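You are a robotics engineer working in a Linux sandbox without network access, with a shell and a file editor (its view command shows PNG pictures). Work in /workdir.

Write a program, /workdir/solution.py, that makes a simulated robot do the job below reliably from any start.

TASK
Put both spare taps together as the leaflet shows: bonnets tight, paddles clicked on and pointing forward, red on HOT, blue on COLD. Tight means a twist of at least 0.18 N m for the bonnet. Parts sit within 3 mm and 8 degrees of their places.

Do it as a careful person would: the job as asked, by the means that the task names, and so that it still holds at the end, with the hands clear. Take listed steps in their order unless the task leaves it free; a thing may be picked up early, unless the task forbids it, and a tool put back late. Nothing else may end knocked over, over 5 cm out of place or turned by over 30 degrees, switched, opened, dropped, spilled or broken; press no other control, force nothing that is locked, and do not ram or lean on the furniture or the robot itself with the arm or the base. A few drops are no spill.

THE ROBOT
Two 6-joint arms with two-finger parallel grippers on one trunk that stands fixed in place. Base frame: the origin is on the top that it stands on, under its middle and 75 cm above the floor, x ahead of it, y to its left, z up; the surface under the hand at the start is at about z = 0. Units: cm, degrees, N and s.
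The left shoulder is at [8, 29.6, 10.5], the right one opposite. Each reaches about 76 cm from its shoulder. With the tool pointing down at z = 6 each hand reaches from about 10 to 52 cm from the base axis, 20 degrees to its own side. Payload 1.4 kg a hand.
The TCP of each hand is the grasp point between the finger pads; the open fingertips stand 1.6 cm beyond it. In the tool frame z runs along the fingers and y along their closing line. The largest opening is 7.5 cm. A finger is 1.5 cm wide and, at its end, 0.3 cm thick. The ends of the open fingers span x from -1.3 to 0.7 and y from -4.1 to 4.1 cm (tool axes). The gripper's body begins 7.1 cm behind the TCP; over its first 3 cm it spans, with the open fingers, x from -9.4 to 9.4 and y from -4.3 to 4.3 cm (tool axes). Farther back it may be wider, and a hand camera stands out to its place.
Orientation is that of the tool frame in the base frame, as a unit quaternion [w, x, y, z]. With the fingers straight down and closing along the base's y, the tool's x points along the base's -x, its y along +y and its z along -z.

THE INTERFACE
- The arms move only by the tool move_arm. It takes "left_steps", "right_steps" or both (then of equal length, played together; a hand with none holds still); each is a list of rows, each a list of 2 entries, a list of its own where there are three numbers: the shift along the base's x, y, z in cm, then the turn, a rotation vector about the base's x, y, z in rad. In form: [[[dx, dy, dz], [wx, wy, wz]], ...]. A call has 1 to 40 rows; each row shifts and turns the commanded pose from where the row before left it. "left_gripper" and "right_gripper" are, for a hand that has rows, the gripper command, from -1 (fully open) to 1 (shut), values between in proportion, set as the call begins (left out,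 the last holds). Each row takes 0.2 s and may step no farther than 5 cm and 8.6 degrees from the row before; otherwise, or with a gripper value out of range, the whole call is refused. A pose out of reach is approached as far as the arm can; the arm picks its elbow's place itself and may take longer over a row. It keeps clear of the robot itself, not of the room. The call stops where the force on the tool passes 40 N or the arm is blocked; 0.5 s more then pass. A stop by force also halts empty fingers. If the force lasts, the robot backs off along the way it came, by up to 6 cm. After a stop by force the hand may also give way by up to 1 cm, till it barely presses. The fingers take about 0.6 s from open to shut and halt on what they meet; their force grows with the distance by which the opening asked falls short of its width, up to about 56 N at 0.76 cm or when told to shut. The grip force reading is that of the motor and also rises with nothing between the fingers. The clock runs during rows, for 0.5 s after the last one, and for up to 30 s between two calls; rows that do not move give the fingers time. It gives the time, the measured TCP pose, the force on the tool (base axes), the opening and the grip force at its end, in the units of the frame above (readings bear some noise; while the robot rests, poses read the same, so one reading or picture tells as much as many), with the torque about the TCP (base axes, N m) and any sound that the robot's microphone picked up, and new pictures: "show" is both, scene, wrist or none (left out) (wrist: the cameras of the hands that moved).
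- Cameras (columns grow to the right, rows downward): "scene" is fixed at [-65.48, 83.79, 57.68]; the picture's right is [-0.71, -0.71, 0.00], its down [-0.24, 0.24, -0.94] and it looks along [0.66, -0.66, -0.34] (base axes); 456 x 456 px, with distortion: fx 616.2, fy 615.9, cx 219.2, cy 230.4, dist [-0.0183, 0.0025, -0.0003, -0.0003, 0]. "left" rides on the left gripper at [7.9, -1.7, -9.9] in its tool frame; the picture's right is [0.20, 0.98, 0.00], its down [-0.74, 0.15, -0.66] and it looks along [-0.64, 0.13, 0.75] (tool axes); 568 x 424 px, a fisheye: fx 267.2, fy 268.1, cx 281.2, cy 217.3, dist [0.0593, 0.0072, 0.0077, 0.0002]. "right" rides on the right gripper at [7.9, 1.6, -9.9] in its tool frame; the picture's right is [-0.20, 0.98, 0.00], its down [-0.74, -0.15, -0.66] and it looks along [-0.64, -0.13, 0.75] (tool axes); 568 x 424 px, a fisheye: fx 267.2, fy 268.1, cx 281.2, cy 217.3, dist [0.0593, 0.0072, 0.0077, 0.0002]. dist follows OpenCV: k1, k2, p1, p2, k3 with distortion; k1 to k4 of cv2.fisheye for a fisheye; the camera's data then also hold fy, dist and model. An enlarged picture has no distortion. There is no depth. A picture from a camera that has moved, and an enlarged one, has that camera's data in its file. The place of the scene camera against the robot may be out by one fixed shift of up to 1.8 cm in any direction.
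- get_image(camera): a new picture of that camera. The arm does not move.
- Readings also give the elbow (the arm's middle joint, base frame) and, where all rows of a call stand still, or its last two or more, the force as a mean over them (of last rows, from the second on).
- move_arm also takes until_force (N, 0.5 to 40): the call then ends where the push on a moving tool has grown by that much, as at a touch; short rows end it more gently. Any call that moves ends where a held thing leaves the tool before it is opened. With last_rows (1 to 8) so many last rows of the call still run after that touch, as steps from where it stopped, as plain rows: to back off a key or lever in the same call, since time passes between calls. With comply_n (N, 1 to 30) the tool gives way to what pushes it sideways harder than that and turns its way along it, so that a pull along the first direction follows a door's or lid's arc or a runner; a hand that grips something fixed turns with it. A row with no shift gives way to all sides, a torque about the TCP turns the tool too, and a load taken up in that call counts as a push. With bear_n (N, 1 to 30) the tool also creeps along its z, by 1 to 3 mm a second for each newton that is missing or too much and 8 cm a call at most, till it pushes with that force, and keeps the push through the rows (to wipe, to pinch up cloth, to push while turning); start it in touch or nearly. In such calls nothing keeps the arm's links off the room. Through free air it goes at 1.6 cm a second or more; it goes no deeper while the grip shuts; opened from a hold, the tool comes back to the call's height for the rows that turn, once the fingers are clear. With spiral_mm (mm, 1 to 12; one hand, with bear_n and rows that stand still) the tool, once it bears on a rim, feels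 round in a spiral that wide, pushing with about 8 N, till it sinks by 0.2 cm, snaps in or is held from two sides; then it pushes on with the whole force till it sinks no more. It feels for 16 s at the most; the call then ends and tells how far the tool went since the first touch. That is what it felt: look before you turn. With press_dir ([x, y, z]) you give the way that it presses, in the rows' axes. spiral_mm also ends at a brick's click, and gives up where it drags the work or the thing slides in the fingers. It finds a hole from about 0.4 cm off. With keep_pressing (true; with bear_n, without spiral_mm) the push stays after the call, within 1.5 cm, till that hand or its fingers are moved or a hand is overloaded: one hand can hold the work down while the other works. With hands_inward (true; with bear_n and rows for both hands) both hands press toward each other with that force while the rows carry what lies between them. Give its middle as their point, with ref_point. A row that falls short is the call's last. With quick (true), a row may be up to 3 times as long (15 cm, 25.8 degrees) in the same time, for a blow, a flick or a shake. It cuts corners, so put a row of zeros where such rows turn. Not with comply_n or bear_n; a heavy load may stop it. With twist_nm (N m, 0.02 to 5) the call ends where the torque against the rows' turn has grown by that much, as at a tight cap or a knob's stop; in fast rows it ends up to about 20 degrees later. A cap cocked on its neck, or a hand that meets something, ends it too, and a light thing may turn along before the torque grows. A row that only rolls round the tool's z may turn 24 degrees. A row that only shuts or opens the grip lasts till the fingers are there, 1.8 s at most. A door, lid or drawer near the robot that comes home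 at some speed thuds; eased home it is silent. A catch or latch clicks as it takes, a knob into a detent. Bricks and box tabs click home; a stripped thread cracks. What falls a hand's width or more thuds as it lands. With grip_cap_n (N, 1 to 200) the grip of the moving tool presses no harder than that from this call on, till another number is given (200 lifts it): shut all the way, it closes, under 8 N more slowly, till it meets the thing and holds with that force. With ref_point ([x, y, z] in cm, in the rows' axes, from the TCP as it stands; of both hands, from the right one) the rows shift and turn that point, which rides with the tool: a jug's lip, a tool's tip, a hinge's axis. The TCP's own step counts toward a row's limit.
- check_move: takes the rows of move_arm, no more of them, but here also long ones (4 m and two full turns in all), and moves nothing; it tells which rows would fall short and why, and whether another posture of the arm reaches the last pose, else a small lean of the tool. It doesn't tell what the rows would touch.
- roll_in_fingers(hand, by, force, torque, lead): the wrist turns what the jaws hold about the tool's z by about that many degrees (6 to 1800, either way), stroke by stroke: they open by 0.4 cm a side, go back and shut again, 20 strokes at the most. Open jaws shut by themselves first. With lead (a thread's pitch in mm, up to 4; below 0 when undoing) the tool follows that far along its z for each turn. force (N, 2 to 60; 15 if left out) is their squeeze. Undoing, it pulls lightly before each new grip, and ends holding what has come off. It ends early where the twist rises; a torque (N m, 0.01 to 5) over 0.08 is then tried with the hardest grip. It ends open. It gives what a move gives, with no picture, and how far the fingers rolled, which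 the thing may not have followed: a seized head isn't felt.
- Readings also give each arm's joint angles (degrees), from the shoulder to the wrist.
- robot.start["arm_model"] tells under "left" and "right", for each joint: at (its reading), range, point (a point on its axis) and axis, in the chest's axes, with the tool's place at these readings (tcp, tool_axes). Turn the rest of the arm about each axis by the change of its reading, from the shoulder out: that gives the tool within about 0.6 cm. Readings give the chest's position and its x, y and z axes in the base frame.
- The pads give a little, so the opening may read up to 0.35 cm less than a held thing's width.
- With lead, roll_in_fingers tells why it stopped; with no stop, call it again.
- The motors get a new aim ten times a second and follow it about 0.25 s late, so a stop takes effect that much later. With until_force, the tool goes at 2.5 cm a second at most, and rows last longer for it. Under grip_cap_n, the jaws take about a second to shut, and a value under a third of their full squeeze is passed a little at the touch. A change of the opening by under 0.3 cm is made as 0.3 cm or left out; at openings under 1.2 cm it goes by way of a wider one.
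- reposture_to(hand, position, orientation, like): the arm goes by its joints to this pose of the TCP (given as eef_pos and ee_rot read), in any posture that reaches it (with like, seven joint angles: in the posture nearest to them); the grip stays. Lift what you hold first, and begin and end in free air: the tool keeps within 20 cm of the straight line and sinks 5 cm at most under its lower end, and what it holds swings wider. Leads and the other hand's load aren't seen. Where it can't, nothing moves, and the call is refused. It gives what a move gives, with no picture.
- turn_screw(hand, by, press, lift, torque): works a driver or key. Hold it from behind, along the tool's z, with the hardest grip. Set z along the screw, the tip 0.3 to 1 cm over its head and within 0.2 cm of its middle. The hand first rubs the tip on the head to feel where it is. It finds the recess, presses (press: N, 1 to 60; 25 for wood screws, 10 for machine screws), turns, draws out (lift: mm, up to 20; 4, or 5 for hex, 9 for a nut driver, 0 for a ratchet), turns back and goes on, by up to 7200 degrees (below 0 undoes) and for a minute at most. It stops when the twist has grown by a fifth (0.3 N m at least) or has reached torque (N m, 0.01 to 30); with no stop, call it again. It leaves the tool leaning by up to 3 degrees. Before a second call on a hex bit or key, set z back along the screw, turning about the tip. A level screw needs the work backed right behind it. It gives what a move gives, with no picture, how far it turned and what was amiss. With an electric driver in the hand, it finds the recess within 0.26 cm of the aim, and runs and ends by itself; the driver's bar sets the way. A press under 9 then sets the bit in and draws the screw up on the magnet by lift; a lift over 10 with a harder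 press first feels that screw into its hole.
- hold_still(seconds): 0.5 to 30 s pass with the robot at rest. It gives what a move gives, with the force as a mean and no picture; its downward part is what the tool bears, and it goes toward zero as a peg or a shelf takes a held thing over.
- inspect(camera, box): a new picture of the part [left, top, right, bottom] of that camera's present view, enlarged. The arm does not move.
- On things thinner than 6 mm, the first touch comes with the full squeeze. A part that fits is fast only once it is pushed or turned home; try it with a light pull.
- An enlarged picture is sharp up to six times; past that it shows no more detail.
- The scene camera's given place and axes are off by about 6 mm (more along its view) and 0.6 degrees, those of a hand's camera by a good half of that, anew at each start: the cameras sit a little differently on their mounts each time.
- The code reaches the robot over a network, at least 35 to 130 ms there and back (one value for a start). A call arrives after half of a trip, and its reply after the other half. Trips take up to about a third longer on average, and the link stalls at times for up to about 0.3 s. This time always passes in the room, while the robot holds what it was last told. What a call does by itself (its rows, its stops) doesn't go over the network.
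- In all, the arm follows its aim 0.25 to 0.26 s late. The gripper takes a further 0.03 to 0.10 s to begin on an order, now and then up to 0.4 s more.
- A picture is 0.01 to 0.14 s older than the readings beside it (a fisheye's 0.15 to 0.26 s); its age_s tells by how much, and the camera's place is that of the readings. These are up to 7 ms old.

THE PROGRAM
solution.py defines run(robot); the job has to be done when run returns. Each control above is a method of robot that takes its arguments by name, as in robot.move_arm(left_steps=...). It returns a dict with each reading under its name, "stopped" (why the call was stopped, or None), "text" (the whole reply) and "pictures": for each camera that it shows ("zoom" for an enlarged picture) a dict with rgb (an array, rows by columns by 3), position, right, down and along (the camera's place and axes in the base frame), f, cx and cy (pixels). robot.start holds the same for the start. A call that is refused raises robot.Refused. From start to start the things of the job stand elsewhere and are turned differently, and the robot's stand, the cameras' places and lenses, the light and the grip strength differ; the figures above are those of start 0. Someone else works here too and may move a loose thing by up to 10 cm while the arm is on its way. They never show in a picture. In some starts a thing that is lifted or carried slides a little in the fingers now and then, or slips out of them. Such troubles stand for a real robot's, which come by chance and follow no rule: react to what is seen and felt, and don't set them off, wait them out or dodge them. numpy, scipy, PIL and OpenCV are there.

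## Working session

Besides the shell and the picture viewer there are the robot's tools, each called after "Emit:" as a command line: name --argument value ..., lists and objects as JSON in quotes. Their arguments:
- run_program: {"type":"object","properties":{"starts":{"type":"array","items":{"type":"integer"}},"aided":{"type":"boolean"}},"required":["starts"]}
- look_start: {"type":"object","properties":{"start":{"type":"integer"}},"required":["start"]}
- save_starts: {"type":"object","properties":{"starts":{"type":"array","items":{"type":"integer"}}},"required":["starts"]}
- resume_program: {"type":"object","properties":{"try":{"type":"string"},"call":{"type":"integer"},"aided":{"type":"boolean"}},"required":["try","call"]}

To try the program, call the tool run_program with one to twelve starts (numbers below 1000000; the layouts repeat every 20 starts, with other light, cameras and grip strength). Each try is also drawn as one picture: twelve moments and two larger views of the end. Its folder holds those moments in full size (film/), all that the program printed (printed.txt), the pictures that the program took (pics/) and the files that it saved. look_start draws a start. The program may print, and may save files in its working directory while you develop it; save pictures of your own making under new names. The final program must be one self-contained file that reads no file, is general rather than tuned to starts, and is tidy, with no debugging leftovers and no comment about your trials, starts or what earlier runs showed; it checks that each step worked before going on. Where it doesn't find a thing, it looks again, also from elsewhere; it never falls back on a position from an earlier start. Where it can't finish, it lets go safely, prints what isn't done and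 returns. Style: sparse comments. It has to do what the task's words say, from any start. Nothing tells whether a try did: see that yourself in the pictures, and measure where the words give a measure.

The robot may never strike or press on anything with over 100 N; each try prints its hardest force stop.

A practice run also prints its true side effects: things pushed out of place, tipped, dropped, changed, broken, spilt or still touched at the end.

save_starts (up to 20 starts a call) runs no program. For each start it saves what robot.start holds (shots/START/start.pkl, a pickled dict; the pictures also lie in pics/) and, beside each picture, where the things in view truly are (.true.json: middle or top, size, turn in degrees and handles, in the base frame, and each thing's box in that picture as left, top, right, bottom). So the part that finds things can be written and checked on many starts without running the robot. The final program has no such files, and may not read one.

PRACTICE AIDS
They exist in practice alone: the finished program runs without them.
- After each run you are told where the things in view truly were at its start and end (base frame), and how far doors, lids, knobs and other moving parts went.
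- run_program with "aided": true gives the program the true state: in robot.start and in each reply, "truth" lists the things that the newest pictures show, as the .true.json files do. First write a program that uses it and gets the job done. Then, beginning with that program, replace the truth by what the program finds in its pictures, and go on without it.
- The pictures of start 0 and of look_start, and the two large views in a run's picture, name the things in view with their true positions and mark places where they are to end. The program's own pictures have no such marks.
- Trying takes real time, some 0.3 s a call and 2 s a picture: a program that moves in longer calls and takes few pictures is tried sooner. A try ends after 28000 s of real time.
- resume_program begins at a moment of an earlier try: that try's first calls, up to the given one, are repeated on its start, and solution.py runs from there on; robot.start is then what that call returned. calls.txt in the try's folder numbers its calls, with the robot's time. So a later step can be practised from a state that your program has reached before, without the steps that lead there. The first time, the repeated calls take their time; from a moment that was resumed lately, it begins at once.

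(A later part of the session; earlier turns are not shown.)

Emit:
run_program --starts '[263,265,267,269,270,272,274,275,277,278]' --aided true

```text
start 263: the program ran to its end; ended at 761 s after 436 calls; force stops 0; side effects: none; picture: runs/025_start263/film.png
truly, at the start (base frame, cm): seal cup middle [17.9, -6.8, 1.5], turned 36.0 degrees; valve stem middle [39.7, 24.4, 2.2], turned -44.0 degrees; spring middle [23.8, 13.1, 1.2], turned -54.0 degrees; seal cup middle [16.6, 3.3, 1.5], turned 173.0 degrees; valve stem middle [22.1, -21.4, 2.7], turned 104.0 degrees; spring middle [31.0, -27.5, 1.2], turned -21.0 degrees; bonnet middle [31.7, 9.0, 1.8], turned -49.0 degrees; red paddle middle [28.5, -33.4, 1.3], turned 25.0 degrees; bonnet middle [32.4, -22.5, 1.8], turned 144.0 degrees; blue paddle middle [22.1, 27.0, 0.8], turned 103.0 degrees; leaflet middle [55.6, -36.2, 13.3], turned -90.0 degrees; blue cold water paddle middle [45.0, 24.8, 20.0], turned to -0.0 degrees (shut 0.0, open 20.0); drip tray grille middle [48.2, 30.2, 2.8], turned -92.0 degrees; drip tray middle [48.2, 30.2, 1.9], turned -92.0 degrees; tap holder middle [28.5, -8.0, 3.8], turned -90.0 degrees; tap kit board middle [28.5, -8.0, 0.7], turned -90.0 degrees
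truly, at the end (base frame, cm): valve stem middle [28.2, -13.0, 7.7], turned 110.0 degrees; bonnet middle [28.3, -3.0, 7.3], turned -95.0 degrees; red paddle middle [26.2, -3.0, 9.5], turned -90.0 degrees; bonnet middle [28.2, -13.0, 7.3], turned 117.0 degrees; blue paddle middle [26.2, -13.0, 9.5], turned -90.0 degrees; drip tray grille middle [48.2, 30.2, 2.8], turned -92.0 degrees; drip tray middle [48.2, 30.2, 1.9], turned -92.0 degrees; leaflet middle [55.6, -36.2, 13.3], turned -90.0 degrees; tap holder middle [28.5, -8.0, 3.8], turned -90.0 degrees; tap kit board middle [28.5, -8.0, 0.7], turned -90.0 degrees; dispenser plug middle [37.0, -72.5, 18.0], turned 180.0 degrees; water dispenser middle [59.0, 29.7, 19.3], turned -92.0 degrees; bottle seat middle [61.3, 29.6, 35.3], turned -92.0 degrees
truly, parts that move: blue cold water paddle turns from 0 (shut) to 20 (open) degrees: -0 at the start, -0 to -0 on the way, -0 at the end; red hot water paddle turns from 0 (shut) to 20 (open) degrees: -0 at the start, -0 to -0 on the way, -0 at the end
761s both taps are put together
761s real 1805 cpu 100 calls 436

start 265: the program ran to its end; ended at 944 s after 540 calls; force stops 0; side effects: none; picture: runs/025_start265/film.png
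truly, at the start (base frame, cm): seal cup middle [24.9, 17.4, 1.5], turned -169.0 degrees; valve stem middle [22.7, 27.2, 2.7], turned 103.0 degrees; spring middle [35.0, 26.4, 1.2], turned 145.0 degrees; seal cup middle [20.7, 16.8, 1.5], turned 23.0 degrees; valve stem middle [27.5, -17.2, 2.7], turned 46.0 degrees; spring middle [16.5, -18.6, 1.2], turned 38.0 degrees; bonnet middle [29.7, 20.4, 1.8], turned -132.0 degrees; red paddle middle [18.9, -12.7, 1.3], turned 26.0 degrees; bonnet middle [30.0, -13.0, 1.8], turned -90.0 degrees; blue paddle middle [20.2, 38.3, 0.8], turned 153.0 degrees; leaflet middle [55.6, -21.7, 13.3], turned -97.0 degrees; blue cold water paddle middle [45.0, 34.8, 20.0], turned to -0.0 degrees (shut 0.0, open 20.0); tap holder middle [28.5, 2.0, 3.8], turned -90.0 degrees; tap kit board middle [28.5, 2.0, 0.7], turned -90.0 degrees; red hot water paddle middle [45.4, 45.1, 20.0], turned to -0.0 degrees (shut 0.0, open 20.0); drip tray grille middle [48.2, 40.2, 2.8], turned -92.0 degrees
truly, at the end (base frame, cm): valve stem middle [28.3, -3.0, 7.7], turned 63.0 degrees; bonnet middle [28.3, 7.0, 7.3], turned 116.0 degrees; red paddle middle [26.3, 7.0, 9.5], turned -90.0 degrees; bonnet middle [28.3, -3.0, 7.3], turned -56.0 degrees; blue paddle middle [26.2, -3.0, 9.5], turned -90.0 degrees; blue cold water paddle middle [45.0, 34.8, 20.0], turned to -0.0 degrees (shut 0.0, open 20.0); drip tray grille middle [48.2, 40.2, 2.8], turned -92.0 degrees; dispenser plug middle [37.0, -62.5, 18.0], turned 180.0 degrees; drip tray middle [48.2, 40.2, 1.9], turned -92.0 degrees; leaflet middle [55.6, -21.7, 13.3], turned -97.0 degrees; water dispenser middle [59.0, 39.7, 19.3], turned -92.0 degrees; tap holder middle [28.5, 2.0, 3.8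], turned -90.0 degrees; tap kit board middle [28.5, 2.0, 0.7], turned -90.0 degrees; grey and yellow cloth middle [57.3, 12.3, 1.1], its own corners [[49.1, 19.0, 0.3], [44.2, 19.5, 0.3], [55.0, 22.8, 0.3], [48.2, 15.5, 0.8]], 32% lying open
truly, parts that move: blue cold water paddle turns from 0 (shut) to 20 (open) degrees: -0 at the start, -0 to -0 on the way, -0 at the end; red hot water paddle turns from 0 (shut) to 20 (open) degrees: -0 at the start, -0 to -0 on the way, -0 at the end
286s the spring is not where it was; trying again
338s the bonnet is not where it was; trying again
829s no blue paddle is to be had; trying again
944s both taps are put together
944s real 2305 cpu 160 calls 540

start 267: the program ran to its end; ended at 803 s after 471 calls; force stops 0; side effects: none; picture: runs/025_start267/film.png
truly, at the start (base frame, cm): seal cup middle [16.6, 7.6, 1.5], turned -140.0 degrees; valve stem middle [33.3, 35.6, 2.2], turned 48.0 degrees; spring middle [16.9, 36.9, 0.7], turned 124.0 degrees; seal cup middle [22.9, -13.9, 1.5], turned -124.0 degrees; valve stem middle [19.4, -23.2, 2.7], turned -22.0 degrees; spring middle [16.6, 2.5, 1.2], turned -59.0 degrees; bonnet middle [28.7, 16.9, 1.8], turned -113.0 degrees; red paddle middle [30.9, -18.6, 1.3], turned 107.0 degrees; bonnet middle [30.0, -13.0, 1.8], turned -90.0 degrees; blue paddle middle [27.1, 25.0, 1.3], turned 176.0 degrees; blue cold water paddle middle [45.0, 34.8, 20.0], turned to -0.0 degrees (shut 0.0, open 20.0); leaflet middle [57.3, -18.9, 13.3], turned -91.0 degrees; tap holder middle [28.5, 2.0, 3.8], turned -90.0 degrees; tap kit board middle [28.5, 2.0, 0.7], turned -90.0 degrees; drip tray grille middle [48.2, 40.2, 2.8], turned -92.0 degrees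; red hot water paddle middle [45.4, 45.1, 20.0], turned to -0.0 degrees (shut 0.0, open 20.0)
truly, at the end (base frame, cm): valve stem middle [28.3, -2.9, 7.7], turned 15.0 degrees; bonnet middle [28.4, 7.0, 7.3], turned 149.0 degrees; red paddle middle [26.3, 7.0, 9.5], turned -90.0 degrees; bonnet middle [28.3, -3.0, 7.3], turned -129.0 degrees; blue paddle middle [26.2, -3.0, 9.5], turned -90.0 degrees; blue cold water paddle middle [45.0, 34.8, 20.0], turned to -0.0 degrees (shut 0.0, open 20.0); red hot water paddle middle [45.4, 45.1, 20.0], turned to -0.0 degrees (shut 0.0, open 20.0); dispenser plug middle [37.0, -62.5, 18.0], turned 180.0 degrees; drip tray grille middle [48.2, 40.2, 2.8], turned -92.0 degrees; drip tray middle [48.2, 40.2, 1.9], turned -92.0 degrees; leaflet middle [57.3, -18.9, 13.3], turned -91.0 degrees; water dispenser middle [59.0, 39.7, 19.3], turned -92.0 degrees; tap holder middle [28.5, 2.0, 3.8], turned -91.0 degrees; tap kit board middle [28.5, 2.0, 0.7], turned -90.0 degrees; grey and yellow cloth middle [57.3, 12.3, 1.1], its own corners [[49.1, 19.0, 0.3], [44.2, 19.5, 0.3], [55.0, 22.8, 0.3], [48.2, 15.5, 0.8]], 32% lying open
truly, parts that move: blue cold water paddle turns from 0 (shut) to 20 (open) degrees: -0 at the start, -0 to -0 on the way, -0 at the end; red hot water paddle turns from 0 (shut) to 20 (open) degrees: -0 at the start, -0 to -0 on the way, -0 at the end
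139s the seal cup did not go onto the COLD tap; trying again
803s both taps are put together
803s real 1921 cpu 118 calls 471

start 269: the program ran to its end; ended at 801 s after 482 calls; force stops 0; side effects: none; picture: runs/025_start269/film.png
truly, at the start (base frame, cm): seal cup middle [25.7, -23.5, 1.5], turned -82.0 degrees; valve stem middle [34.2, 20.1, 2.7], turned -77.0 degrees; spring middle [24.0, 14.5, 1.2], turned 123.0 degrees; seal cup middle [21.1, -14.0, 1.5], turned -89.0 degrees; valve stem middle [22.0, -24.8, 2.7], turned -105.0 degrees; bonnet middle [33.5, 9.7, 1.8], turned 32.0 degrees; red paddle middle [31.6, -31.9, 1.3], turned 70.0 degrees; bonnet middle [30.0, -23.0, 1.8], turned -90.0 degrees; blue paddle middle [15.0, 15.7, 1.0], turned -179.0 degrees; red hot water paddle middle [45.4, 35.1, 20.0], turned to -0.0 degrees (shut 0.0, open 20.0); leaflet middle [59.5, -30.1, 13.3], turned -92.0 degrees; blue cold water paddle middle [45.0, 24.8, 20.0], turned to -0.0 degrees (shut 0.0, open 20.0); drip tray grille middle [48.2, 30.2, 2.8], turned -92.0 degrees; drip tray middle [48.2, 30.2, 1.9], turned -92.0 degrees; tap holder middle [28.5, -8.0, 3.8], turned -90.0 degrees; tap kit board middle [28.5, -8.0, 0.7], turned -90.0 degrees
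truly, at the end (base frame, cm): valve stem middle [28.2, -13.0, 7.7], turned -88.0 degrees; bonnet middle [28.3, -3.0, 7.3], turned -11.0 degrees; red paddle middle [26.2, -3.0, 9.5], turned -89.0 degrees; bonnet middle [28.3, -13.0, 7.3], turned -117.0 degrees; blue paddle middle [26.2, -13.0, 9.5], turned -90.0 degrees; red hot water paddle middle [45.4, 35.1, 20.0], turned to -0.0 degrees (shut 0.0, open 20.0); blue cold water paddle middle [45.0, 24.8, 20.0], turned to -0.0 degrees (shut 0.0, open 20.0); drip tray grille middle [48.2, 30.2, 2.8], turned -92.0 degrees; drip tray middle [48.2, 30.2, 1.9], turned -92.0 degrees; tap holder middle [28.5, -8.0, 3.8], turned -90.0 degrees; tap kit board middle [28.5, -8.0, 0.7], turned -90.0 degrees; leaflet middle [59.5, -30.1, 13.3], turned -92.0 degrees; dispenser plug middle [37.0, -72.5, 18.0], turned 180.0 degrees; water dispenser middle [59.0, 29.7, 19.3], turned -92.0 degrees; bottle seat middle [61.3, 29.6, 35.3], turned -92.0 degrees
truly, parts that move: red hot water paddle turns from 0 (shut) to 20 (open) degrees: -0 at the start, -0 to -0 on the way, -0 at the end; blue cold water paddle turns from 0 (shut) to 20 (open) degrees: -0 at the start, -0 to -0 on the way, -0 at the end
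800s both taps are put together
800s real 2024 cpu 118 calls 482

start 270: the program ran to its end; ended at 1084 s after 678 calls; force stops 0; side effects: none; picture: runs/025_start270/film.png
truly, at the start (base frame, cm): seal cup middle [19.5, 10.2, 1.5], turned 79.0 degrees; valve stem middle [24.6, 25.1, 2.7], turned -115.0 degrees; spring middle [34.8, 27.7, 1.2], turned -115.0 degrees; seal cup middle [21.0, 1.2, 1.5], turned -91.0 degrees; valve stem middle [21.8, -20.7, 2.7], turned 14.0 degrees; spring middle [17.4, -13.1, 1.2], turned -152.0 degrees; bonnet middle [28.9, 15.9, 1.8], turned 73.0 degrees; red paddle middle [30.0, -23.9, 1.3], turned -18.0 degrees; bonnet middle [30.0, -13.0, 1.8], turned -90.0 degrees; blue paddle middle [28.4, 33.6, 1.0], turned -147.0 degrees; leaflet middle [53.5, -20.9, 13.3], turned -92.0 degrees; blue cold water paddle middle [45.0, 34.8, 20.0], turned to -0.0 degrees (shut 0.0, open 20.0); tap holder middle [28.5, 2.0, 3.8], turned -90.0 degrees; drip tray grille middle [48.2, 40.2, 2.8], turned -92.0 degrees; tap kit board middle [28.5, 2.0, 0.7], turned -90.0 degrees; red hot water paddle middle [45.4, 45.1, 20.0], turned to -0.0 degrees (shut 0.0, open 20.0)
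truly, at the end (base frame, cm): valve stem middle [28.5, 7.1, 7.7], turned -147.0 degrees; valve stem middle [28.4, -2.8, 7.7], turned 27.0 degrees; spring middle [28.4, -2.8, 7.7], turned -131.0 degrees; bonnet middle [28.5, 7.1, 7.3], turned -44.0 degrees; red paddle middle [30.0, -23.9, 1.3], turned -18.0 degrees; bonnet middle [28.6, -15.2, 1.8], turned -59.0 degrees; blue paddle middle [28.4, 33.6, 1.0], turned -147.0 degrees; blue cold water paddle middle [45.0, 34.8, 20.0], turned to -0.0 degrees (shut 0.0, open 20.0); red hot water paddle middle [45.4, 45.1, 20.0], turned to -0.0 degrees (shut 0.0, open 20.0); drip tray grille middle [48.2, 40.2, 2.8], turned -92.0 degrees; drip tray middle [48.2, 40.2, 1.9], turned -92.0 degrees; dispenser plug middle [37.0, -62.5, 18.0], turned 180.0 degrees; leaflet middle [53.5, -20.9, 13.3], turned -92.0 degrees; water dispenser middle [59.0, 39.7, 19.3], turned -92.0 degrees; tap holder middle [28.6, 2.1, 3.8], turned -90.0 degrees; tap kit board middle [28.5, 2.0, 0.7], turned -90.0 degrees
truly, parts that move: blue cold water paddle turns from 0 (shut) to 20 (open) degrees: -0 at the start, -0 to -0 on the way, -0 at the end; red hot water paddle turns from 0 (shut) to 20 (open) degrees: -0 at the start, -0 to -0 on the way, -0 at the end
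114s the seal cup did not go onto the HOT tap; trying again
522s stopped in row 7 (right hand): the held thing left the tool; trying again
584s the bonnet did not go onto the COLD tap; trying again
613s the bonnet did not go onto the COLD tap; trying again
641s the bonnet did not go onto the COLD tap; trying again
683s the bonnet did not go onto the COLD tap; trying again
712s the bonnet did not go onto the COLD tap; trying again
742s the bonnet did not go onto the COLD tap; trying again
789s the bonnet did not go onto the COLD tap; trying again
826s the bonnet did not go onto the COLD tap; trying again
862s the bonnet did not go onto the COLD tap; trying again
875s stopped in row 3 (right hand): the held thing left the tool; trying again
929s the bonnet did not go onto the COLD tap; trying again
959s the bonnet did not go onto the COLD tap; trying again
991s the bonnet did not go onto the COLD tap; trying again
1034s the bonnet did not go onto the COLD tap; trying again
1067s the bonnet did not go onto the COLD tap; trying again
1067s giving up: too many setbacks
1084s not done: bonnet on COLD, red paddle on HOT, blue paddle on COLD, bonnet tight on COLD
1084s real 3191 cpu 136 calls 678

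start 272: the program ran to its end; ended at 917 s after 556 calls; force stops 0; side effects: none; picture: runs/025_start272/film.png
truly, at the start (base frame, cm): seal cup middle [18.4, 4.2, 1.5], turned -118.0 degrees; valve stem middle [24.9, 21.1, 2.2], turned 129.0 degrees; spring middle [38.8, 20.3, 0.7], turned 19.0 degrees; seal cup middle [19.5, -38.4, 1.5], turned -20.0 degrees; valve stem middle [23.7, -34.0, 2.7], turned -59.0 degrees; spring middle [25.7, -30.6, 1.2], turned -128.0 degrees; bonnet middle [29.0, 2.7, 1.8], turned -73.0 degrees; red paddle middle [29.4, -37.6, 1.3], turned 28.0 degrees; bonnet middle [31.8, -28.0, 1.8], turned 1.0 degrees; blue paddle middle [25.6, 11.5, 1.3], turned -172.0 degrees; red hot water paddle middle [45.4, 30.1, 20.0], turned to -0.0 degrees (shut 0.0, open 20.0); leaflet middle [55.7, -44.5, 13.3], turned -94.0 degrees; tap holder middle [28.5, -13.0, 3.8], turned -90.0 degrees; tap kit board middle [28.5, -13.0, 0.7], turned -90.0 degrees; blue cold water paddle middle [45.0, 19.8, 20.0], turned to -0.0 degrees (shut 0.0, open 20.0); drip tray grille middle [48.2, 25.2, 2.8], turned -92.0 degrees
truly, at the end (base frame, cm): bonnet middle [28.3, -18.0, 7.3], turned -121.0 degrees; red paddle middle [26.2, -8.0, 9.5], turned -90.0 degrees; bonnet middle [28.3, -8.0, 7.3], turned -59.0 degrees; blue paddle middle [26.2, -18.0, 9.5], turned -90.0 degrees; red hot water paddle middle [45.4, 30.1, 20.0], turned to -0.0 degrees (shut 0.0, open 20.0); blue cold water paddle middle [45.0, 19.8, 20.0], turned to -0.0 degrees (shut 0.0, open 20.0); tap holder middle [28.5, -13.0, 3.8], turned -90.0 degrees; drip tray grille middle [48.2, 25.2, 2.8], turned -92.0 degrees; tap kit board middle [28.5, -13.0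, 0.7], turned -90.0 degrees; drip tray middle [48.2, 25.2, 1.9], turned -92.0 degrees; leaflet middle [55.7, -44.5, 13.3], turned -94.0 degrees; water dispenser middle [59.0, 24.7, 19.3], turned -92.0 degrees; dispenser plug middle [37.0, -77.5, 18.0], turned 180.0 degrees; bottle seat middle [61.3, 24.6, 35.3], turned -92.0 degrees
truly, parts that move: red hot water paddle turns from 0 (shut) to 20 (open) degrees: -0 at the start, -0 to -0 on the way, -0 at the end; blue cold water paddle turns from 0 (shut) to 20 (open) degrees: -0 at the start, -0 to -0 on the way, -0 at the end
96s the seal cup did not go onto the COLD tap; trying again
113s the seal cup did not go onto the HOT tap; trying again
128s the seal cup did not go onto the HOT tap; trying again
368s the spring is not where it was; trying again
899s the blue paddle did not go onto the COLD tap; trying again
917s both taps are put together
917s real 2168 cpu 133 calls 556

start 274: the program ran to its end; ended at 649 s after 395 calls; force stops 0; side effects: none; picture: runs/025_start274/film.png
truly, at the start (base frame, cm): valve stem middle [25.8, 14.9, 2.2], turned -102.0 degrees; spring middle [27.1, 2.8, 1.2], turned -124.0 degrees; seal cup middle [20.8, -27.3, 1.5], turned 13.0 degrees; valve stem middle [24.5, -42.0, 2.7], turned 57.0 degrees; spring middle [17.1, -46.5, 1.2], turned -69.0 degrees; bonnet middle [30.0, -8.0, 1.8], turned -90.0 degrees; red paddle middle [31.5, -46.5, 1.3], turned -90.0 degrees; bonnet middle [34.2, -40.6, 1.8], turned 81.0 degrees; blue paddle middle [17.5, 9.4, 0.8], turned 93.0 degrees; tap holder middle [28.5, -23.0, 3.8], turned -90.0 degrees; tap kit board middle [28.5, -23.0, 0.7], turned -90.0 degrees; red hot water paddle middle [45.4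, 20.1, 20.0], turned to -0.0 degrees (shut 0.0, open 20.0); drip tray grille middle [48.2, 15.2, 2.8], turned -92.0 degrees; blue cold water paddle middle [45.0, 9.8, 20.0], turned to -0.0 degrees (shut 0.0, open 20.0); drip tray middle [48.2, 15.2, 1.9], turned -92.0 degrees; grey and yellow cloth middle [57.3, -12.7, 1.1], its own corners [[49.1, -6.0, 0.3], [44.2, -5.5, 0.3], [55.0, -2.2, 0.3], [48.2, -9.5, 0.8]], 32% lying open
truly, at the end (base frame, cm): seal cup middle [28.3, -18.0, 5.7], turned -122.0 degrees; valve stem middle [28.2, -18.0, 7.7], turned -140.0 degrees; spring middle [28.2, -18.2, 7.6], turned -152.0 degrees; seal cup middle [28.2, -28.0, 5.7], turned -38.0 degrees; valve stem middle [28.2, -28.0, 7.7], turned 94.0 degrees; spring middle [28.1, -28.0, 7.6], turned -10.0 degrees; bonnet middle [28.3, -18.0, 7.3], turned -135.0 degrees; red paddle middle [26.2, -18.0, 9.5], turned -90.0 degrees; bonnet middle [28.2, -28.0, 7.3], turned 45.0 degrees; blue paddle middle [26.2, -28.0, 9.5], turned -90.0 degrees; tap holder middle [28.5, -23.0, 3.8], turned -90.0 degrees; tap kit board middle [28.5, -23.0, 0.7], turned -90.0 degrees; red hot water paddle middle [45.4, 20.1, 20.0], turned to -0.0 degrees (shut 0.0, open 20.0); leaflet middle [56.1, -52.7, 13.3], turned -101.0 degrees; drip tray grille middle [48.2, 15.2, 2.8], turned -92.0 degrees; blue cold water paddle middle [45.0, 9.8, 20.0], turned to -0.0 degrees (shut 0.0, open 20.0)
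truly, parts that move: red hot water paddle turns from 0 (shut) to 20 (open) degrees: -0 at the start, -0 to -0 on the way, -0 at the end; blue cold water paddle turns from 0 (shut) to 20 (open) degrees: -0 at the start, -0 to -0 on the way, -0 at the end
649s both taps are put together
649s real 1489 cpu 80 calls 395

start 275: the program ran to its end; ended at 749 s after 434 calls; force stops 0; side effects: none; picture: runs/025_start275/film.png
truly, at the start (base frame, cm): seal cup middle [19.1, -20.9, 1.5], turned 3.0 degrees; valve stem middle [24.6, 1.2, 2.7], turned 130.0 degrees; spring middle [30.2, 13.7, 0.7], turned 81.0 degrees; seal cup middle [25.9, -47.4, 1.5], turned -23.0 degrees; valve stem middle [20.4, -33.3, 2.7], turned 14.0 degrees; spring middle [24.9, -41.3, 1.2], turned 77.0 degrees; bonnet middle [28.1, -8.7, 1.8], turned -78.0 degrees; red paddle middle [31.5, -46.5, 1.3], turned -90.0 degrees; bonnet middle [29.7, -40.5, 1.8], turned 47.0 degrees; blue paddle middle [22.3, 13.0, 0.8], turned 168.0 degrees; red hot water paddle middle [45.4, 20.1, 20.0], turned to -0.0 degrees (shut 0.0, open 20.0); blue cold water paddle middle [45.0, 9.8, 20.0], turned to -0.0 degrees (shut 0.0, open 20.0); drip tray grille middle [48.2, 15.2, 2.8], turned -92.0 degrees; drip tray middle [48.2, 15.2, 1.9], turned -92.0 degrees; water dispenser middle [59.0, 14.7, 19.3], turned -92.0 degrees; tap holder middle [28.5, -23.0, 3.8], turned -90.0 degrees
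truly, at the end (base frame, cm): valve stem middle [28.3, -28.0, 7.7], turned 50.0 degrees; bonnet middle [28.3, -18.0, 7.3], turned -128.0 degrees; red paddle middle [26.2, -18.0, 9.5], turned -90.0 degrees; bonnet middle [28.3, -28.0, 7.3], turned 53.0 degrees; blue paddle middle [26.2, -28.0, 9.5], turned -90.0 degrees; tap holder middle [28.5, -23.0, 3.8], turned -90.0 degrees; tap kit board middle [28.5, -23.0, 0.7], turned -90.0 degrees; red hot water paddle middle [45.4, 20.1, 20.0], turned to -0.0 degrees (shut 0.0, open 20.0); leaflet middle [54.7, -49.5, 13.3], turned -96.0 degrees; blue cold water paddle middle [45.0, 9.8, 20.0], turned to -0.0 degrees (shut 0.0, open 20.0); drip tray grille middle [48.2, 15.2, 2.8], turned -92.0 degrees; drip tray middle [48.2, 15.2, 1.9], turned -92.0 degrees; water dispenser middle [59.0, 14.7, 19.3], turned -92.0 degrees; grey and yellow cloth middle [57.3, -12.7, 1.1], its own corners [[49.1, -6.0, 0.3], [44.2, -5.5, 0.3], [55.0, -2.2, 0.3], [48.2, -9.5, 0.8]], 32% lying open
truly, parts that move: red hot water paddle turns from 0 (shut) to 20 (open) degrees: -0 at the start, -0 to -0 on the way, -0 at the end; blue cold water paddle turns from 0 (shut) to 20 (open) degrees: -0 at the start, -0 to -0 on the way, -0 at the end
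116s the seal cup is not where it was; trying again
749s both taps are put together
749s real 1678 cpu 94 calls 434

start 277: the program ran to its end; ended at 765 s after 449 calls; force stops 0; side effects: none; picture: runs/025_start277/film.png
truly, at the start (base frame, cm): seal cup middle [21.0, -0.8, 1.5], turned 170.0 degrees; valve stem middle [17.7, 21.5, 2.2], turned -122.0 degrees; spring middle [32.3, 17.8, 1.2], turned -116.0 degrees; seal cup middle [16.7, 3.5, 1.5], turned -22.0 degrees; valve stem middle [21.0, -17.5, 2.7], turned -18.0 degrees; spring middle [23.5, -22.3, 1.2], turned 83.0 degrees; bonnet middle [30.0, 7.0, 1.8], turned -90.0 degrees; red paddle middle [26.8, -31.0, 1.3], turned -58.0 degrees; bonnet middle [30.1, -21.9, 1.8], turned -111.0 degrees; blue paddle middle [25.5, 18.6, 1.3], turned 12.0 degrees; red hot water paddle middle [45.4, 35.1, 20.0], turned to -0.0 degrees (shut 0.0, open 20.0); leaflet middle [56.0, -40.0, 13.3], turned -92.0 degrees; blue cold water paddle middle [45.0, 24.8, 20.0], turned to -0.0 degrees (shut 0.0, open 20.0); drip tray grille middle [48.2, 30.2, 2.8], turned -92.0 degrees; drip tray middle [48.2, 30.2, 1.9], turned -92.0 degrees; tap holder middle [28.5, -8.0, 3.8], turned -90.0 degrees
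truly, at the end (base frame, cm): valve stem middle [28.2, -13.0, 7.7], turned -23.0 degrees; bonnet middle [28.3, -3.0, 7.3], turned 177.0 degrees; red paddle middle [26.2, -3.0, 9.5], turned -90.0 degrees; bonnet middle [28.2, -13.0, 7.3], turned -111.0 degrees; blue paddle middle [26.2, -13.0, 9.5], turned -90.0 degrees; blue cold water paddle middle [45.0, 24.8, 20.0], turned to -0.0 degrees (shut 0.0, open 20.0); drip tray grille middle [48.2, 30.2, 2.8], turned -92.0 degrees; drip tray middle [48.2, 30.2, 1.9], turned -92.0 degrees; leaflet middle [56.0, -40.0, 13.3], turned -92.0 degrees; tap holder middle [28.5, -8.0, 3.8], turned -90.0 degrees; tap kit board middle [28.5, -8.0, 0.7], turned -90.0 degrees; dispenser plug middle [37.0, -72.5, 18.0], turned 180.0 degrees; water dispenser middle [59.0, 29.7, 19.3], turned -92.0 degrees; bottle seat middle [61.3, 29.6, 35.3], turned -92.0 degrees
truly, parts that move: red hot water paddle turns from 0 (shut) to 20 (open) degrees: -0 at the start, -0 to -0 on the way, -0 at the end; blue cold water paddle turns from 0 (shut) to 20 (open) degrees: -0 at the start, -0 to -0 on the way, -0 at the end
765s both taps are put together
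765s real 1991 cpu 105 calls 449

start 278: the program ran to its end; ended at 712 s after 444 calls; force stops 0; side effects: none; picture: runs/025_start278/film.png
truly, at the start (base frame, cm): seal cup middle [17.0, 21.7, 1.5], turned -35.0 degrees; valve stem middle [25.1, 32.6, 2.7], turned -149.0 degrees; spring middle [16.0, 44.9, 0.7], turned -72.0 degrees; seal cup middle [20.1, 18.0, 1.5], turned -170.0 degrees; valve stem middle [20.5, -11.8, 2.7], turned -10.0 degrees; bonnet middle [28.8, 26.0, 1.8], turned -73.0 degrees; red paddle middle [31.5, -11.5, 1.3], turned -90.0 degrees; bonnet middle [29.1, -5.5, 1.8], turned 18.0 degrees; blue paddle middle [32.6, 42.5, 1.1], turned 159.0 degrees; tap holder middle [28.5, 12.0, 3.8], turned -90.0 degrees; tap kit board middle [28.5, 12.0, 0.7], turned -90.0 degrees; grey and yellow cloth middle [57.3, 22.3, 1.1], its own corners [[49.1, 29.0, 0.3], [44.2, 29.5, 0.3], [55.0, 32.8, 0.3], [48.2, 25.5, 0.8]], 32% lying open; dispenser plug middle [37.0, -52.5, 18.0], turned 180.0 degrees; blue cold water paddle middle [45.0, 44.8, 20.0], turned to -0.0 degrees (shut 0.0, open 20.0); leaflet middle [60.6, -7.9, 13.3], turned -89.0 degrees; drip tray grille middle [48.2, 50.2, 2.8], turned -92.0 degrees
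truly, at the end (base frame, cm): valve stem middle [28.2, 7.0, 7.7], turned -34.0 degrees; bonnet middle [28.3, 17.0, 7.3], turned -117.0 degrees; red paddle middle [26.2, 17.0, 9.5], turned -90.0 degrees; bonnet middle [28.3, 7.0, 7.3], turned -7.0 degrees; blue paddle middle [26.2, 6.9, 9.5], turned -88.0 degrees; blue cold water paddle middle [45.0, 44.8, 20.0], turned to -0.0 degrees (shut 0.0, open 20.0); red hot water paddle middle [45.4, 55.1, 20.0], turned to -0.0 degrees (shut 0.0, open 20.0); drip tray grille middle [48.2, 50.2, 2.8], turned -92.0 degrees; drip tray middle [48.2, 50.2, 1.9], turned -92.0 degrees; tap holder middle [28.5, 12.0, 3.8], turned -90.0 degrees; tap kit board middle [28.5, 12.0, 0.7], turned -90.0 degrees; water dispenser middle [59.0, 49.7, 19.3], turned -92.0 degrees; grey and yellow cloth middle [57.3, 22.3, 1.1], its own corners [[49.1, 29.0, 0.3], [44.2, 29.5, 0.3], [55.0, 32.8, 0.3], [48.2, 25.5, 0.8]], 32% lying open
truly, parts that move: blue cold water paddle turns from 0 (shut) to 20 (open) degrees: -0 at the start, -0 to -0 on the way, -0 at the end; red hot water paddle turns from 0 (shut) to 20 (open) degrees: -0 at the start, -0 to -0 on the way, -0 at the end
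88s the seal cup is not where it was; trying again
712s both taps are put together
712s real 1649 cpu 98 calls 444
```

```bash
cd /workdir; grep -v "  board\|  sight" runs/025_start270/trace.txt | awk -F'[][]' '{split($2,a," "); t=a[3]+0; if ((t>=505 && t<=720)) print}' | cut -c1-175 | head -90
```

```text
[329 c329 509s]   relocate 329 bonnet [ 29.82 -13.73   1.82] lean 0 yaw -0 sc 0.83 [-0.09 -0.49 -0.19]
[330 c330 509s]   relocate 330 bonnet [ 29.82 -13.73   1.84] lean 0 yaw -0 sc 0.83 [-0.02  0.04  0.19]
[330 c330 509s]  choose right cost 1.2 G [ 29.68 -13.82   3.02] yaw 34 pitch 15  bonnet [ 29.82 -13.73   1.84] lean 0 yaw -0 sc 0.83
[332 c332 512s]   relocate 332 bonnet [ 29.86 -13.75   1.83] lean 0 yaw -0 sc 0.72 [ 0.37 -0.25 -0.12]
[333 c333 514s]   lower left -0.01 z 2.99 F [0.1, 1.5, 0.1]
[335 c335 517s]   close 3.30 21.80 F [-0.1, -0.3, 0.2]
[336 c336 517s]   held 336 True 0.76 open 3.30 mid [ 0.01 -0.    1.04] moved [-0.24 -0.02 -0.28] [ 0.08 -0.7  -0.03]
[337 c337 519s]  insert right cost 0.8 G [28.04 -3.92  8.93] yaw 49 pitch 14 COLD
[338 c338 522s]   stop/heard: stopped in row 7 (right hand): the held thing left the tool; the comma thud
[338 c338 522s] PRINT stopped in row 7 (right hand): the held thing left the tool; trying again
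[338 c338 522s]  recover
[340 c340 525s]  search bonnet
[356 c356 551s]   map blue paddle [28.71 32.9   0.83] lean 5 yaw 123 sc 0.80 trust 218
[356 c356 551s]   map spring [ 21.87 -21.21   1.21] lean 0 yaw 0 sc 0.51 trust 13
[356 c356 551s]   map red paddle [ 29.68 -24.6    1.31] lean 1 yaw -109 sc 0.84 trust 451
[356 c356 551s]   map bonnet [ 34.63 -10.69   1.86] lean 0 yaw -0 sc 0.78 trust 51
[356 c356 551s]  choose right cost 2.7 G [ 34.46 -10.65   3.04] yaw -11 pitch 15  bonnet [ 34.63 -10.69   1.86] lean 0 yaw -0 sc 0.78
[359 c359 559s]   relocate 359 bonnet [ 34.7  -10.7    1.84] lean 0 yaw -0 sc 0.74 [ 0.68 -0.09 -0.19]
[360 c360 559s]   relocate 360 bonnet [ 34.72 -10.7    1.82] lean 0 yaw 0 sc 0.72 [ 0.29 -0.06 -0.26]
[360 c360 559s]  choose right cost 2.4 G [ 34.55 -10.71   3.  ] yaw 4 pitch 15  bonnet [ 34.72 -10.7    1.82] lean 0 yaw 0 sc 0.74
[364 c364 564s]   relocate 364 bonnet [ 34.75 -10.73   1.8 ] lean 0 yaw 0 sc 0.75 [ 0.31 -0.29 -0.15]
[365 c365 566s]   lower left 0.08 z 3.06 F [0.3, 0.0, 0.9]
[366 c366 568s]   close 3.24 20.60 F [-0.7, -0.8, 0.3]
[367 c367 568s]   held 367 True 0.74 open 3.24 mid [-0.03 -0.01  1.16] moved [-1.42 -0.14  0.06] [ 0.24 -0.66 -0.04]
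[368 c368 570s]  insert right cost 0.8 G [27.99 -3.97  9.04] yaw 49 pitch 14 COLD
[371 c371 575s]   held 371 True 0.68 open 3.24 mid [-0.02 -0.01  1.14] moved [ 0.09  0.07 -0.24] [-0.32  2.21  0.09]
[371 c371 575s]   tap 371 COLD moved [ 0.06  0.18 -0.18] part [ -1.73  -2.59 118.14] lean [1.6  1.77]
[375 c375 579s]   held 375 True 0.64 open 3.24 mid [-0.02 -0.01  1.13] moved [ 0.04  0.01 -0.1 ] [-0.05 -0.01  0.01]
[375 c375 579s]   tap 375 COLD moved [ 0.53  0.16 -0.49] part [-0.48 -0.63 83.7 ] lean [-0.02 -0.11]
[377 c377 580s]   held 377 True 0.63 open 3.24 mid [-0.01 -0.    1.12] moved [ 0.01  0.05 -0.06] [-0.14 -0.03  0.04]
[377 c377 580s]   tap 377 COLD moved [-0.22 -0.18 -0.74] part [ 0.49  0.56 85.06] lean [ 0.01 -0.38]
[379 c379 582s]   held 379 True 0.63 open 3.24 mid [-0.01 -0.01  1.12] moved [ 0.02 -0.05 -0.01] [-0.17 -0.11  0.06]
[379 c379 582s]   tap 379 COLD moved [-0.89  0.38 -0.65] part [ 0.74  0.09 83.64] lean [0.18 0.01]
[380 c380 583s]   stop/heard: stopped in row 2 (right hand): the force on the tool changed by as muc None
[381 c381 584s]   stop/heard: stopped in row 2 (right hand): the force on the tool changed by as muc None
[381 c381 584s]   lower left 1.74 z 10.68 F [0.1, -1.8, 0.0]
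[382 c382 584s]   held 382 True 0.61 open 3.24 mid [-0.01 -0.    1.12] moved [-0.01  0.01  0.03] [-0.12 -0.02  0.03]
[382 c382 584s] PRINT the bonnet did not go onto the COLD tap; trying again
[382 c382 584s]  recover
[384 c384 587s]  insert right cost 0.8 G [27.97 -3.98  8.99] yaw 49 pitch 16 COLD
[387 c387 589s]   held 387 True 0.66 open 3.24 mid [-0.01 -0.01  1.12] moved [ 0.02 -0.05 -0.03] [ 0.09  0.07 -0.03]
[387 c387 589s]   tap 387 COLD moved [-0.03  0.12 -0.09] part [ -0.92  -0.54 120.85] lean [0.06 0.18]
[388 c388 589s]   on_tap 388 (array([-0.13, -0.11,  6.96]), 0.55, 'lean', 0, 'yaw', 0.0)
[391 c391 592s]   held 391 True 0.64 open 3.24 mid [-0.01 -0.01  1.13] moved [-0.01  0.01  0.07] [-0.1  -0.06  0.03]
[391 c391 592s]   tap 391 COLD moved [ 0.52  0.07 -0.25] part [-0.76 -0.36 83.5 ] lean [0.14 0.07]
[393 c393 593s]   held 393 True 0.63 open 3.24 mid [-0.01 -0.01  1.12] moved [ 0.03 -0.   -0.1 ] [-0.04 -0.01  0.01]
[393 c393 593s]   tap 393 COLD moved [ 0.08 -0.03  0.1 ] part [-0.32 -0.29 83.67] lean [ 0.22 -0.14]
[394 c394 595s]   stop/heard: stopped in row 2 (right hand): the force on the tool changed by as muc None
[395 c395 596s]   stop/heard: stopped in row 2 (right hand): the force on the tool changed by as muc None
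[395 c395 596s]   lower left 1.75 z 10.74 F [-0.8, -0.9, -0.2]
[397 c397 613s]   held 397 True 0.62 open 3.24 mid [-0.   -0.01  1.11] moved [ 0.07  0.02 -0.07] [ 0.03  0.29 -0.01]
[397 c397 613s] PRINT the bonnet did not go onto the COLD tap; trying again
[397 c397 613s]  recover
[399 c399 616s]  insert right cost 1.1 G [27.97 -3.97  8.98] yaw 49 pitch 17 COLD
[402 c402 617s]   held 402 True 0.64 open 3.24 mid [-0.01 -0.01  1.12] moved [-0.05 -0.04  0.11] [ 0.09  0.06 -0.03]
[402 c402 617s]   tap 402 COLD moved [-0.02  0.19 -0.35] part [ -0.73  -1.59 116.15] lean [0.2  0.54]
[403 c403 617s]   on_tap 403 (array([0.06, 0.01, 6.96]), 0.59, 'lean', 0, 'yaw', -0.0)
[406 c406 620s]   held 406 True 0.62 open 3.24 mid [-0.01 -0.01  1.12] moved [-0.01  0.02  0.01] [-0.05 -0.07  0.02]
[406 c406 620s]   tap 406 COLD moved [-0.52 -0.01 -0.93] part [ 0.51  0.2  83.39] lean [0.06 0.09]
[408 c408 622s]   held 408 True 0.64 open 3.24 mid [-0.01 -0.01  1.11] moved [ 0.04  0.02 -0.11] [ 0.04  0.03 -0.01]
[408 c408 622s]   tap 408 COLD moved [ 0.29 -0.24 -0.76] part [ 0.57  0.07 83.5 ] lean [-0.24 -0.09]
[409 c409 623s]   stop/heard: stopped in row 2 (right hand): the force on the tool changed by as muc None
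[410 c410 624s]   stop/heard: stopped in row 2 (right hand): the force on the tool changed by as muc None
[410 c410 624s]   lower left 1.69 z 10.64 F [0.1, -0.2, 1.3]
[412 c412 641s]   held 412 True 0.61 open 3.24 mid [-0.01 -0.01  1.11] moved [-0.    0.01  0.01] [-0.04 -0.01  0.01]
[412 c412 641s] PRINT the bonnet did not go onto the COLD tap; trying again
[412 c412 641s]  recover
[414 c414 645s]  put_down right cost 2.0 G [ 18.17 -11.93   2.88] yaw 60 pitch 17 
[418 c418 648s]   held 418 True 0.62 open 3.24 mid [-0.   -0.    1.11] moved [ 0.02  0.03 -0.06] [-0.08  0.01  0.03]
[419 c419 651s]   stop/heard: stopped in row 3 (right hand): the force on the tool changed by as muc None
[419 c419 651s]   lower left 0.21 z 2.94 F [1.2, 0.0, 0.9]
[421 c421 654s]  choose right cost 2.9 G [ 18.34 -11.83   2.99] yaw 86 pitch 15  bonnet [ 18.35 -11.66   1.81] lean 0 yaw 60 sc 1.00
[424 c424 657s]   relocate 424 bonnet [ 18.31 -11.62   1.75] lean 0 yaw 60 sc 0.76 [-0.41  0.35 -0.62]
[425 c425 657s]   relocate 425 bonnet [ 18.3  -11.64   1.77] lean 0 yaw -0 sc 0.75 [-0.05 -0.06  0.07]
[425 c425 657s]  choose right cost 2.3 G [ 18.3  -11.63   2.95] yaw 56 pitch -0  bonnet [ 18.3  -11.64   1.77] lean 0 yaw -0 sc 0.77
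[429 c429 664s]   relocate 429 bonnet [ 18.31 -11.51   1.79] lean 0 yaw -0 sc 0.74 [0.04 1.28 0.25]
[430 c430 665s]   lower left -0.18 z 2.79 F [0.9, 0.5, -0.1]
[431 c431 668s]   close 3.27 20.60 F [-0.6, -0.2, 0.2]
[432 c432 668s]   held 432 True 0.76 open 3.27 mid [-0.04 -0.01  1.  ] moved [-0.31 -0.08  0.12] [-0.1  -0.41  0.  ]
[433 c433 670s]  insert right cost 1.8 G [28.18 -3.72  8.92] yaw -26 pitch -0 COLD
[436 c436 676s]   held 436 True 0.70 open 3.27 mid [-0.04 -0.01  1.01] moved [ 0.01 -0.04  0.07] [0.17 0.03 0.01]
[436 c436 676s]   tap 436 COLD moved [0.33 0.04 0.21] part [ -2.04  -1.23 121.04] lean [-0.64  0.12]
[437 c437 676s]   on_tap 437 (array([0.09, 0.02, 6.96]), 0.53, 'lean', 0, 'yaw', -0.0)
[441 c441 681s]   held 441 True 0.68 open 3.27 mid [-0.03 -0.    0.99] moved [ 0.03  0.09 -0.15] [-0.1  -0.08 -0.01]
[441 c441 681s]   tap 441 COLD moved [-0.04  0.42  0.08] part [ 0.35  0.41 83.77] lean [-0.19 -0.23]
[442 c442 682s]   stop/heard: stopped in row 2 (right hand): the force on the tool changed by as muc None
[443 c443 683s]   stop/heard: stopped in row 2 (right hand): the force on the tool changed by as muc None
[443 c443 683s]   lower left 1.75 z 10.67 F [0.1, -1.3, 0.5]
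[444 c444 683s]   held 444 True 0.70 open 3.27 mid [-0.03 -0.    0.99] moved [ 0.03  0.01 -0.  ] [-0.03  0.   -0.  ]
[444 c444 683s] PRINT the bonnet did not go onto the COLD tap; trying again
```

```bash
cd /workdir && ls && wc -l src/*.py && ls runs | tail -15
```

```text
base0.py
build.py
calls.py
crop.py
dev.py
ed.py
exp
fake.py
lay.py
lib.py
mf.py
mt.py
o1.txt
o2.txt
old
ov.py
pics
runs
sh.py
shots
shz.py
solution.py
src
start0
stem.pkl
survey.py
sv.pkl
svl.py
t10.py
t11.py
t12.py
t13.py
t14.py
t15.py
t16.py
t17.py
t18.py
t19.py
t20.py
t21.py
t22.py
t23.py
t24.py
t25.py
t26.py
t27.py
t28.py
t29.py
t3.py
t30.py
t31.py
t32.py
t33.py
t34.py
t35.py
t36.py
t37.py
t37c.py
t38.py
t38c.py
t39.py
t4.py
t40.py
t41.py
t42.py
t43.py
t44.py
t45.py
t46.py
t47.py
t48.py
t49.py
t5.py
t50.py
t51.py
t52.py
t53.py
t54.py
t55.py
t56.py
t57.py
t58.py
t59.py
t6.py
t60.py
t61.py
t62.py
t63.py
t64.py
t7.py
t8.py
t9.py
tools.py
v
   149 src/a_geom.py
   169 src/b_shapes.py
   221 src/c_vision.py
   353 src/d_arm.py
   210 src/e_scene.py
   231 src/f_find.py
   257 src/g_plan.py
   502 src/h_job.py
  2092 total
024_start241
024_start242
024_start252
024_start254
024_start258
025_start263
025_start265
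025_start267
025_start269
025_start270
025_start272
025_start274
025_start275
025_start277
025_start278
```

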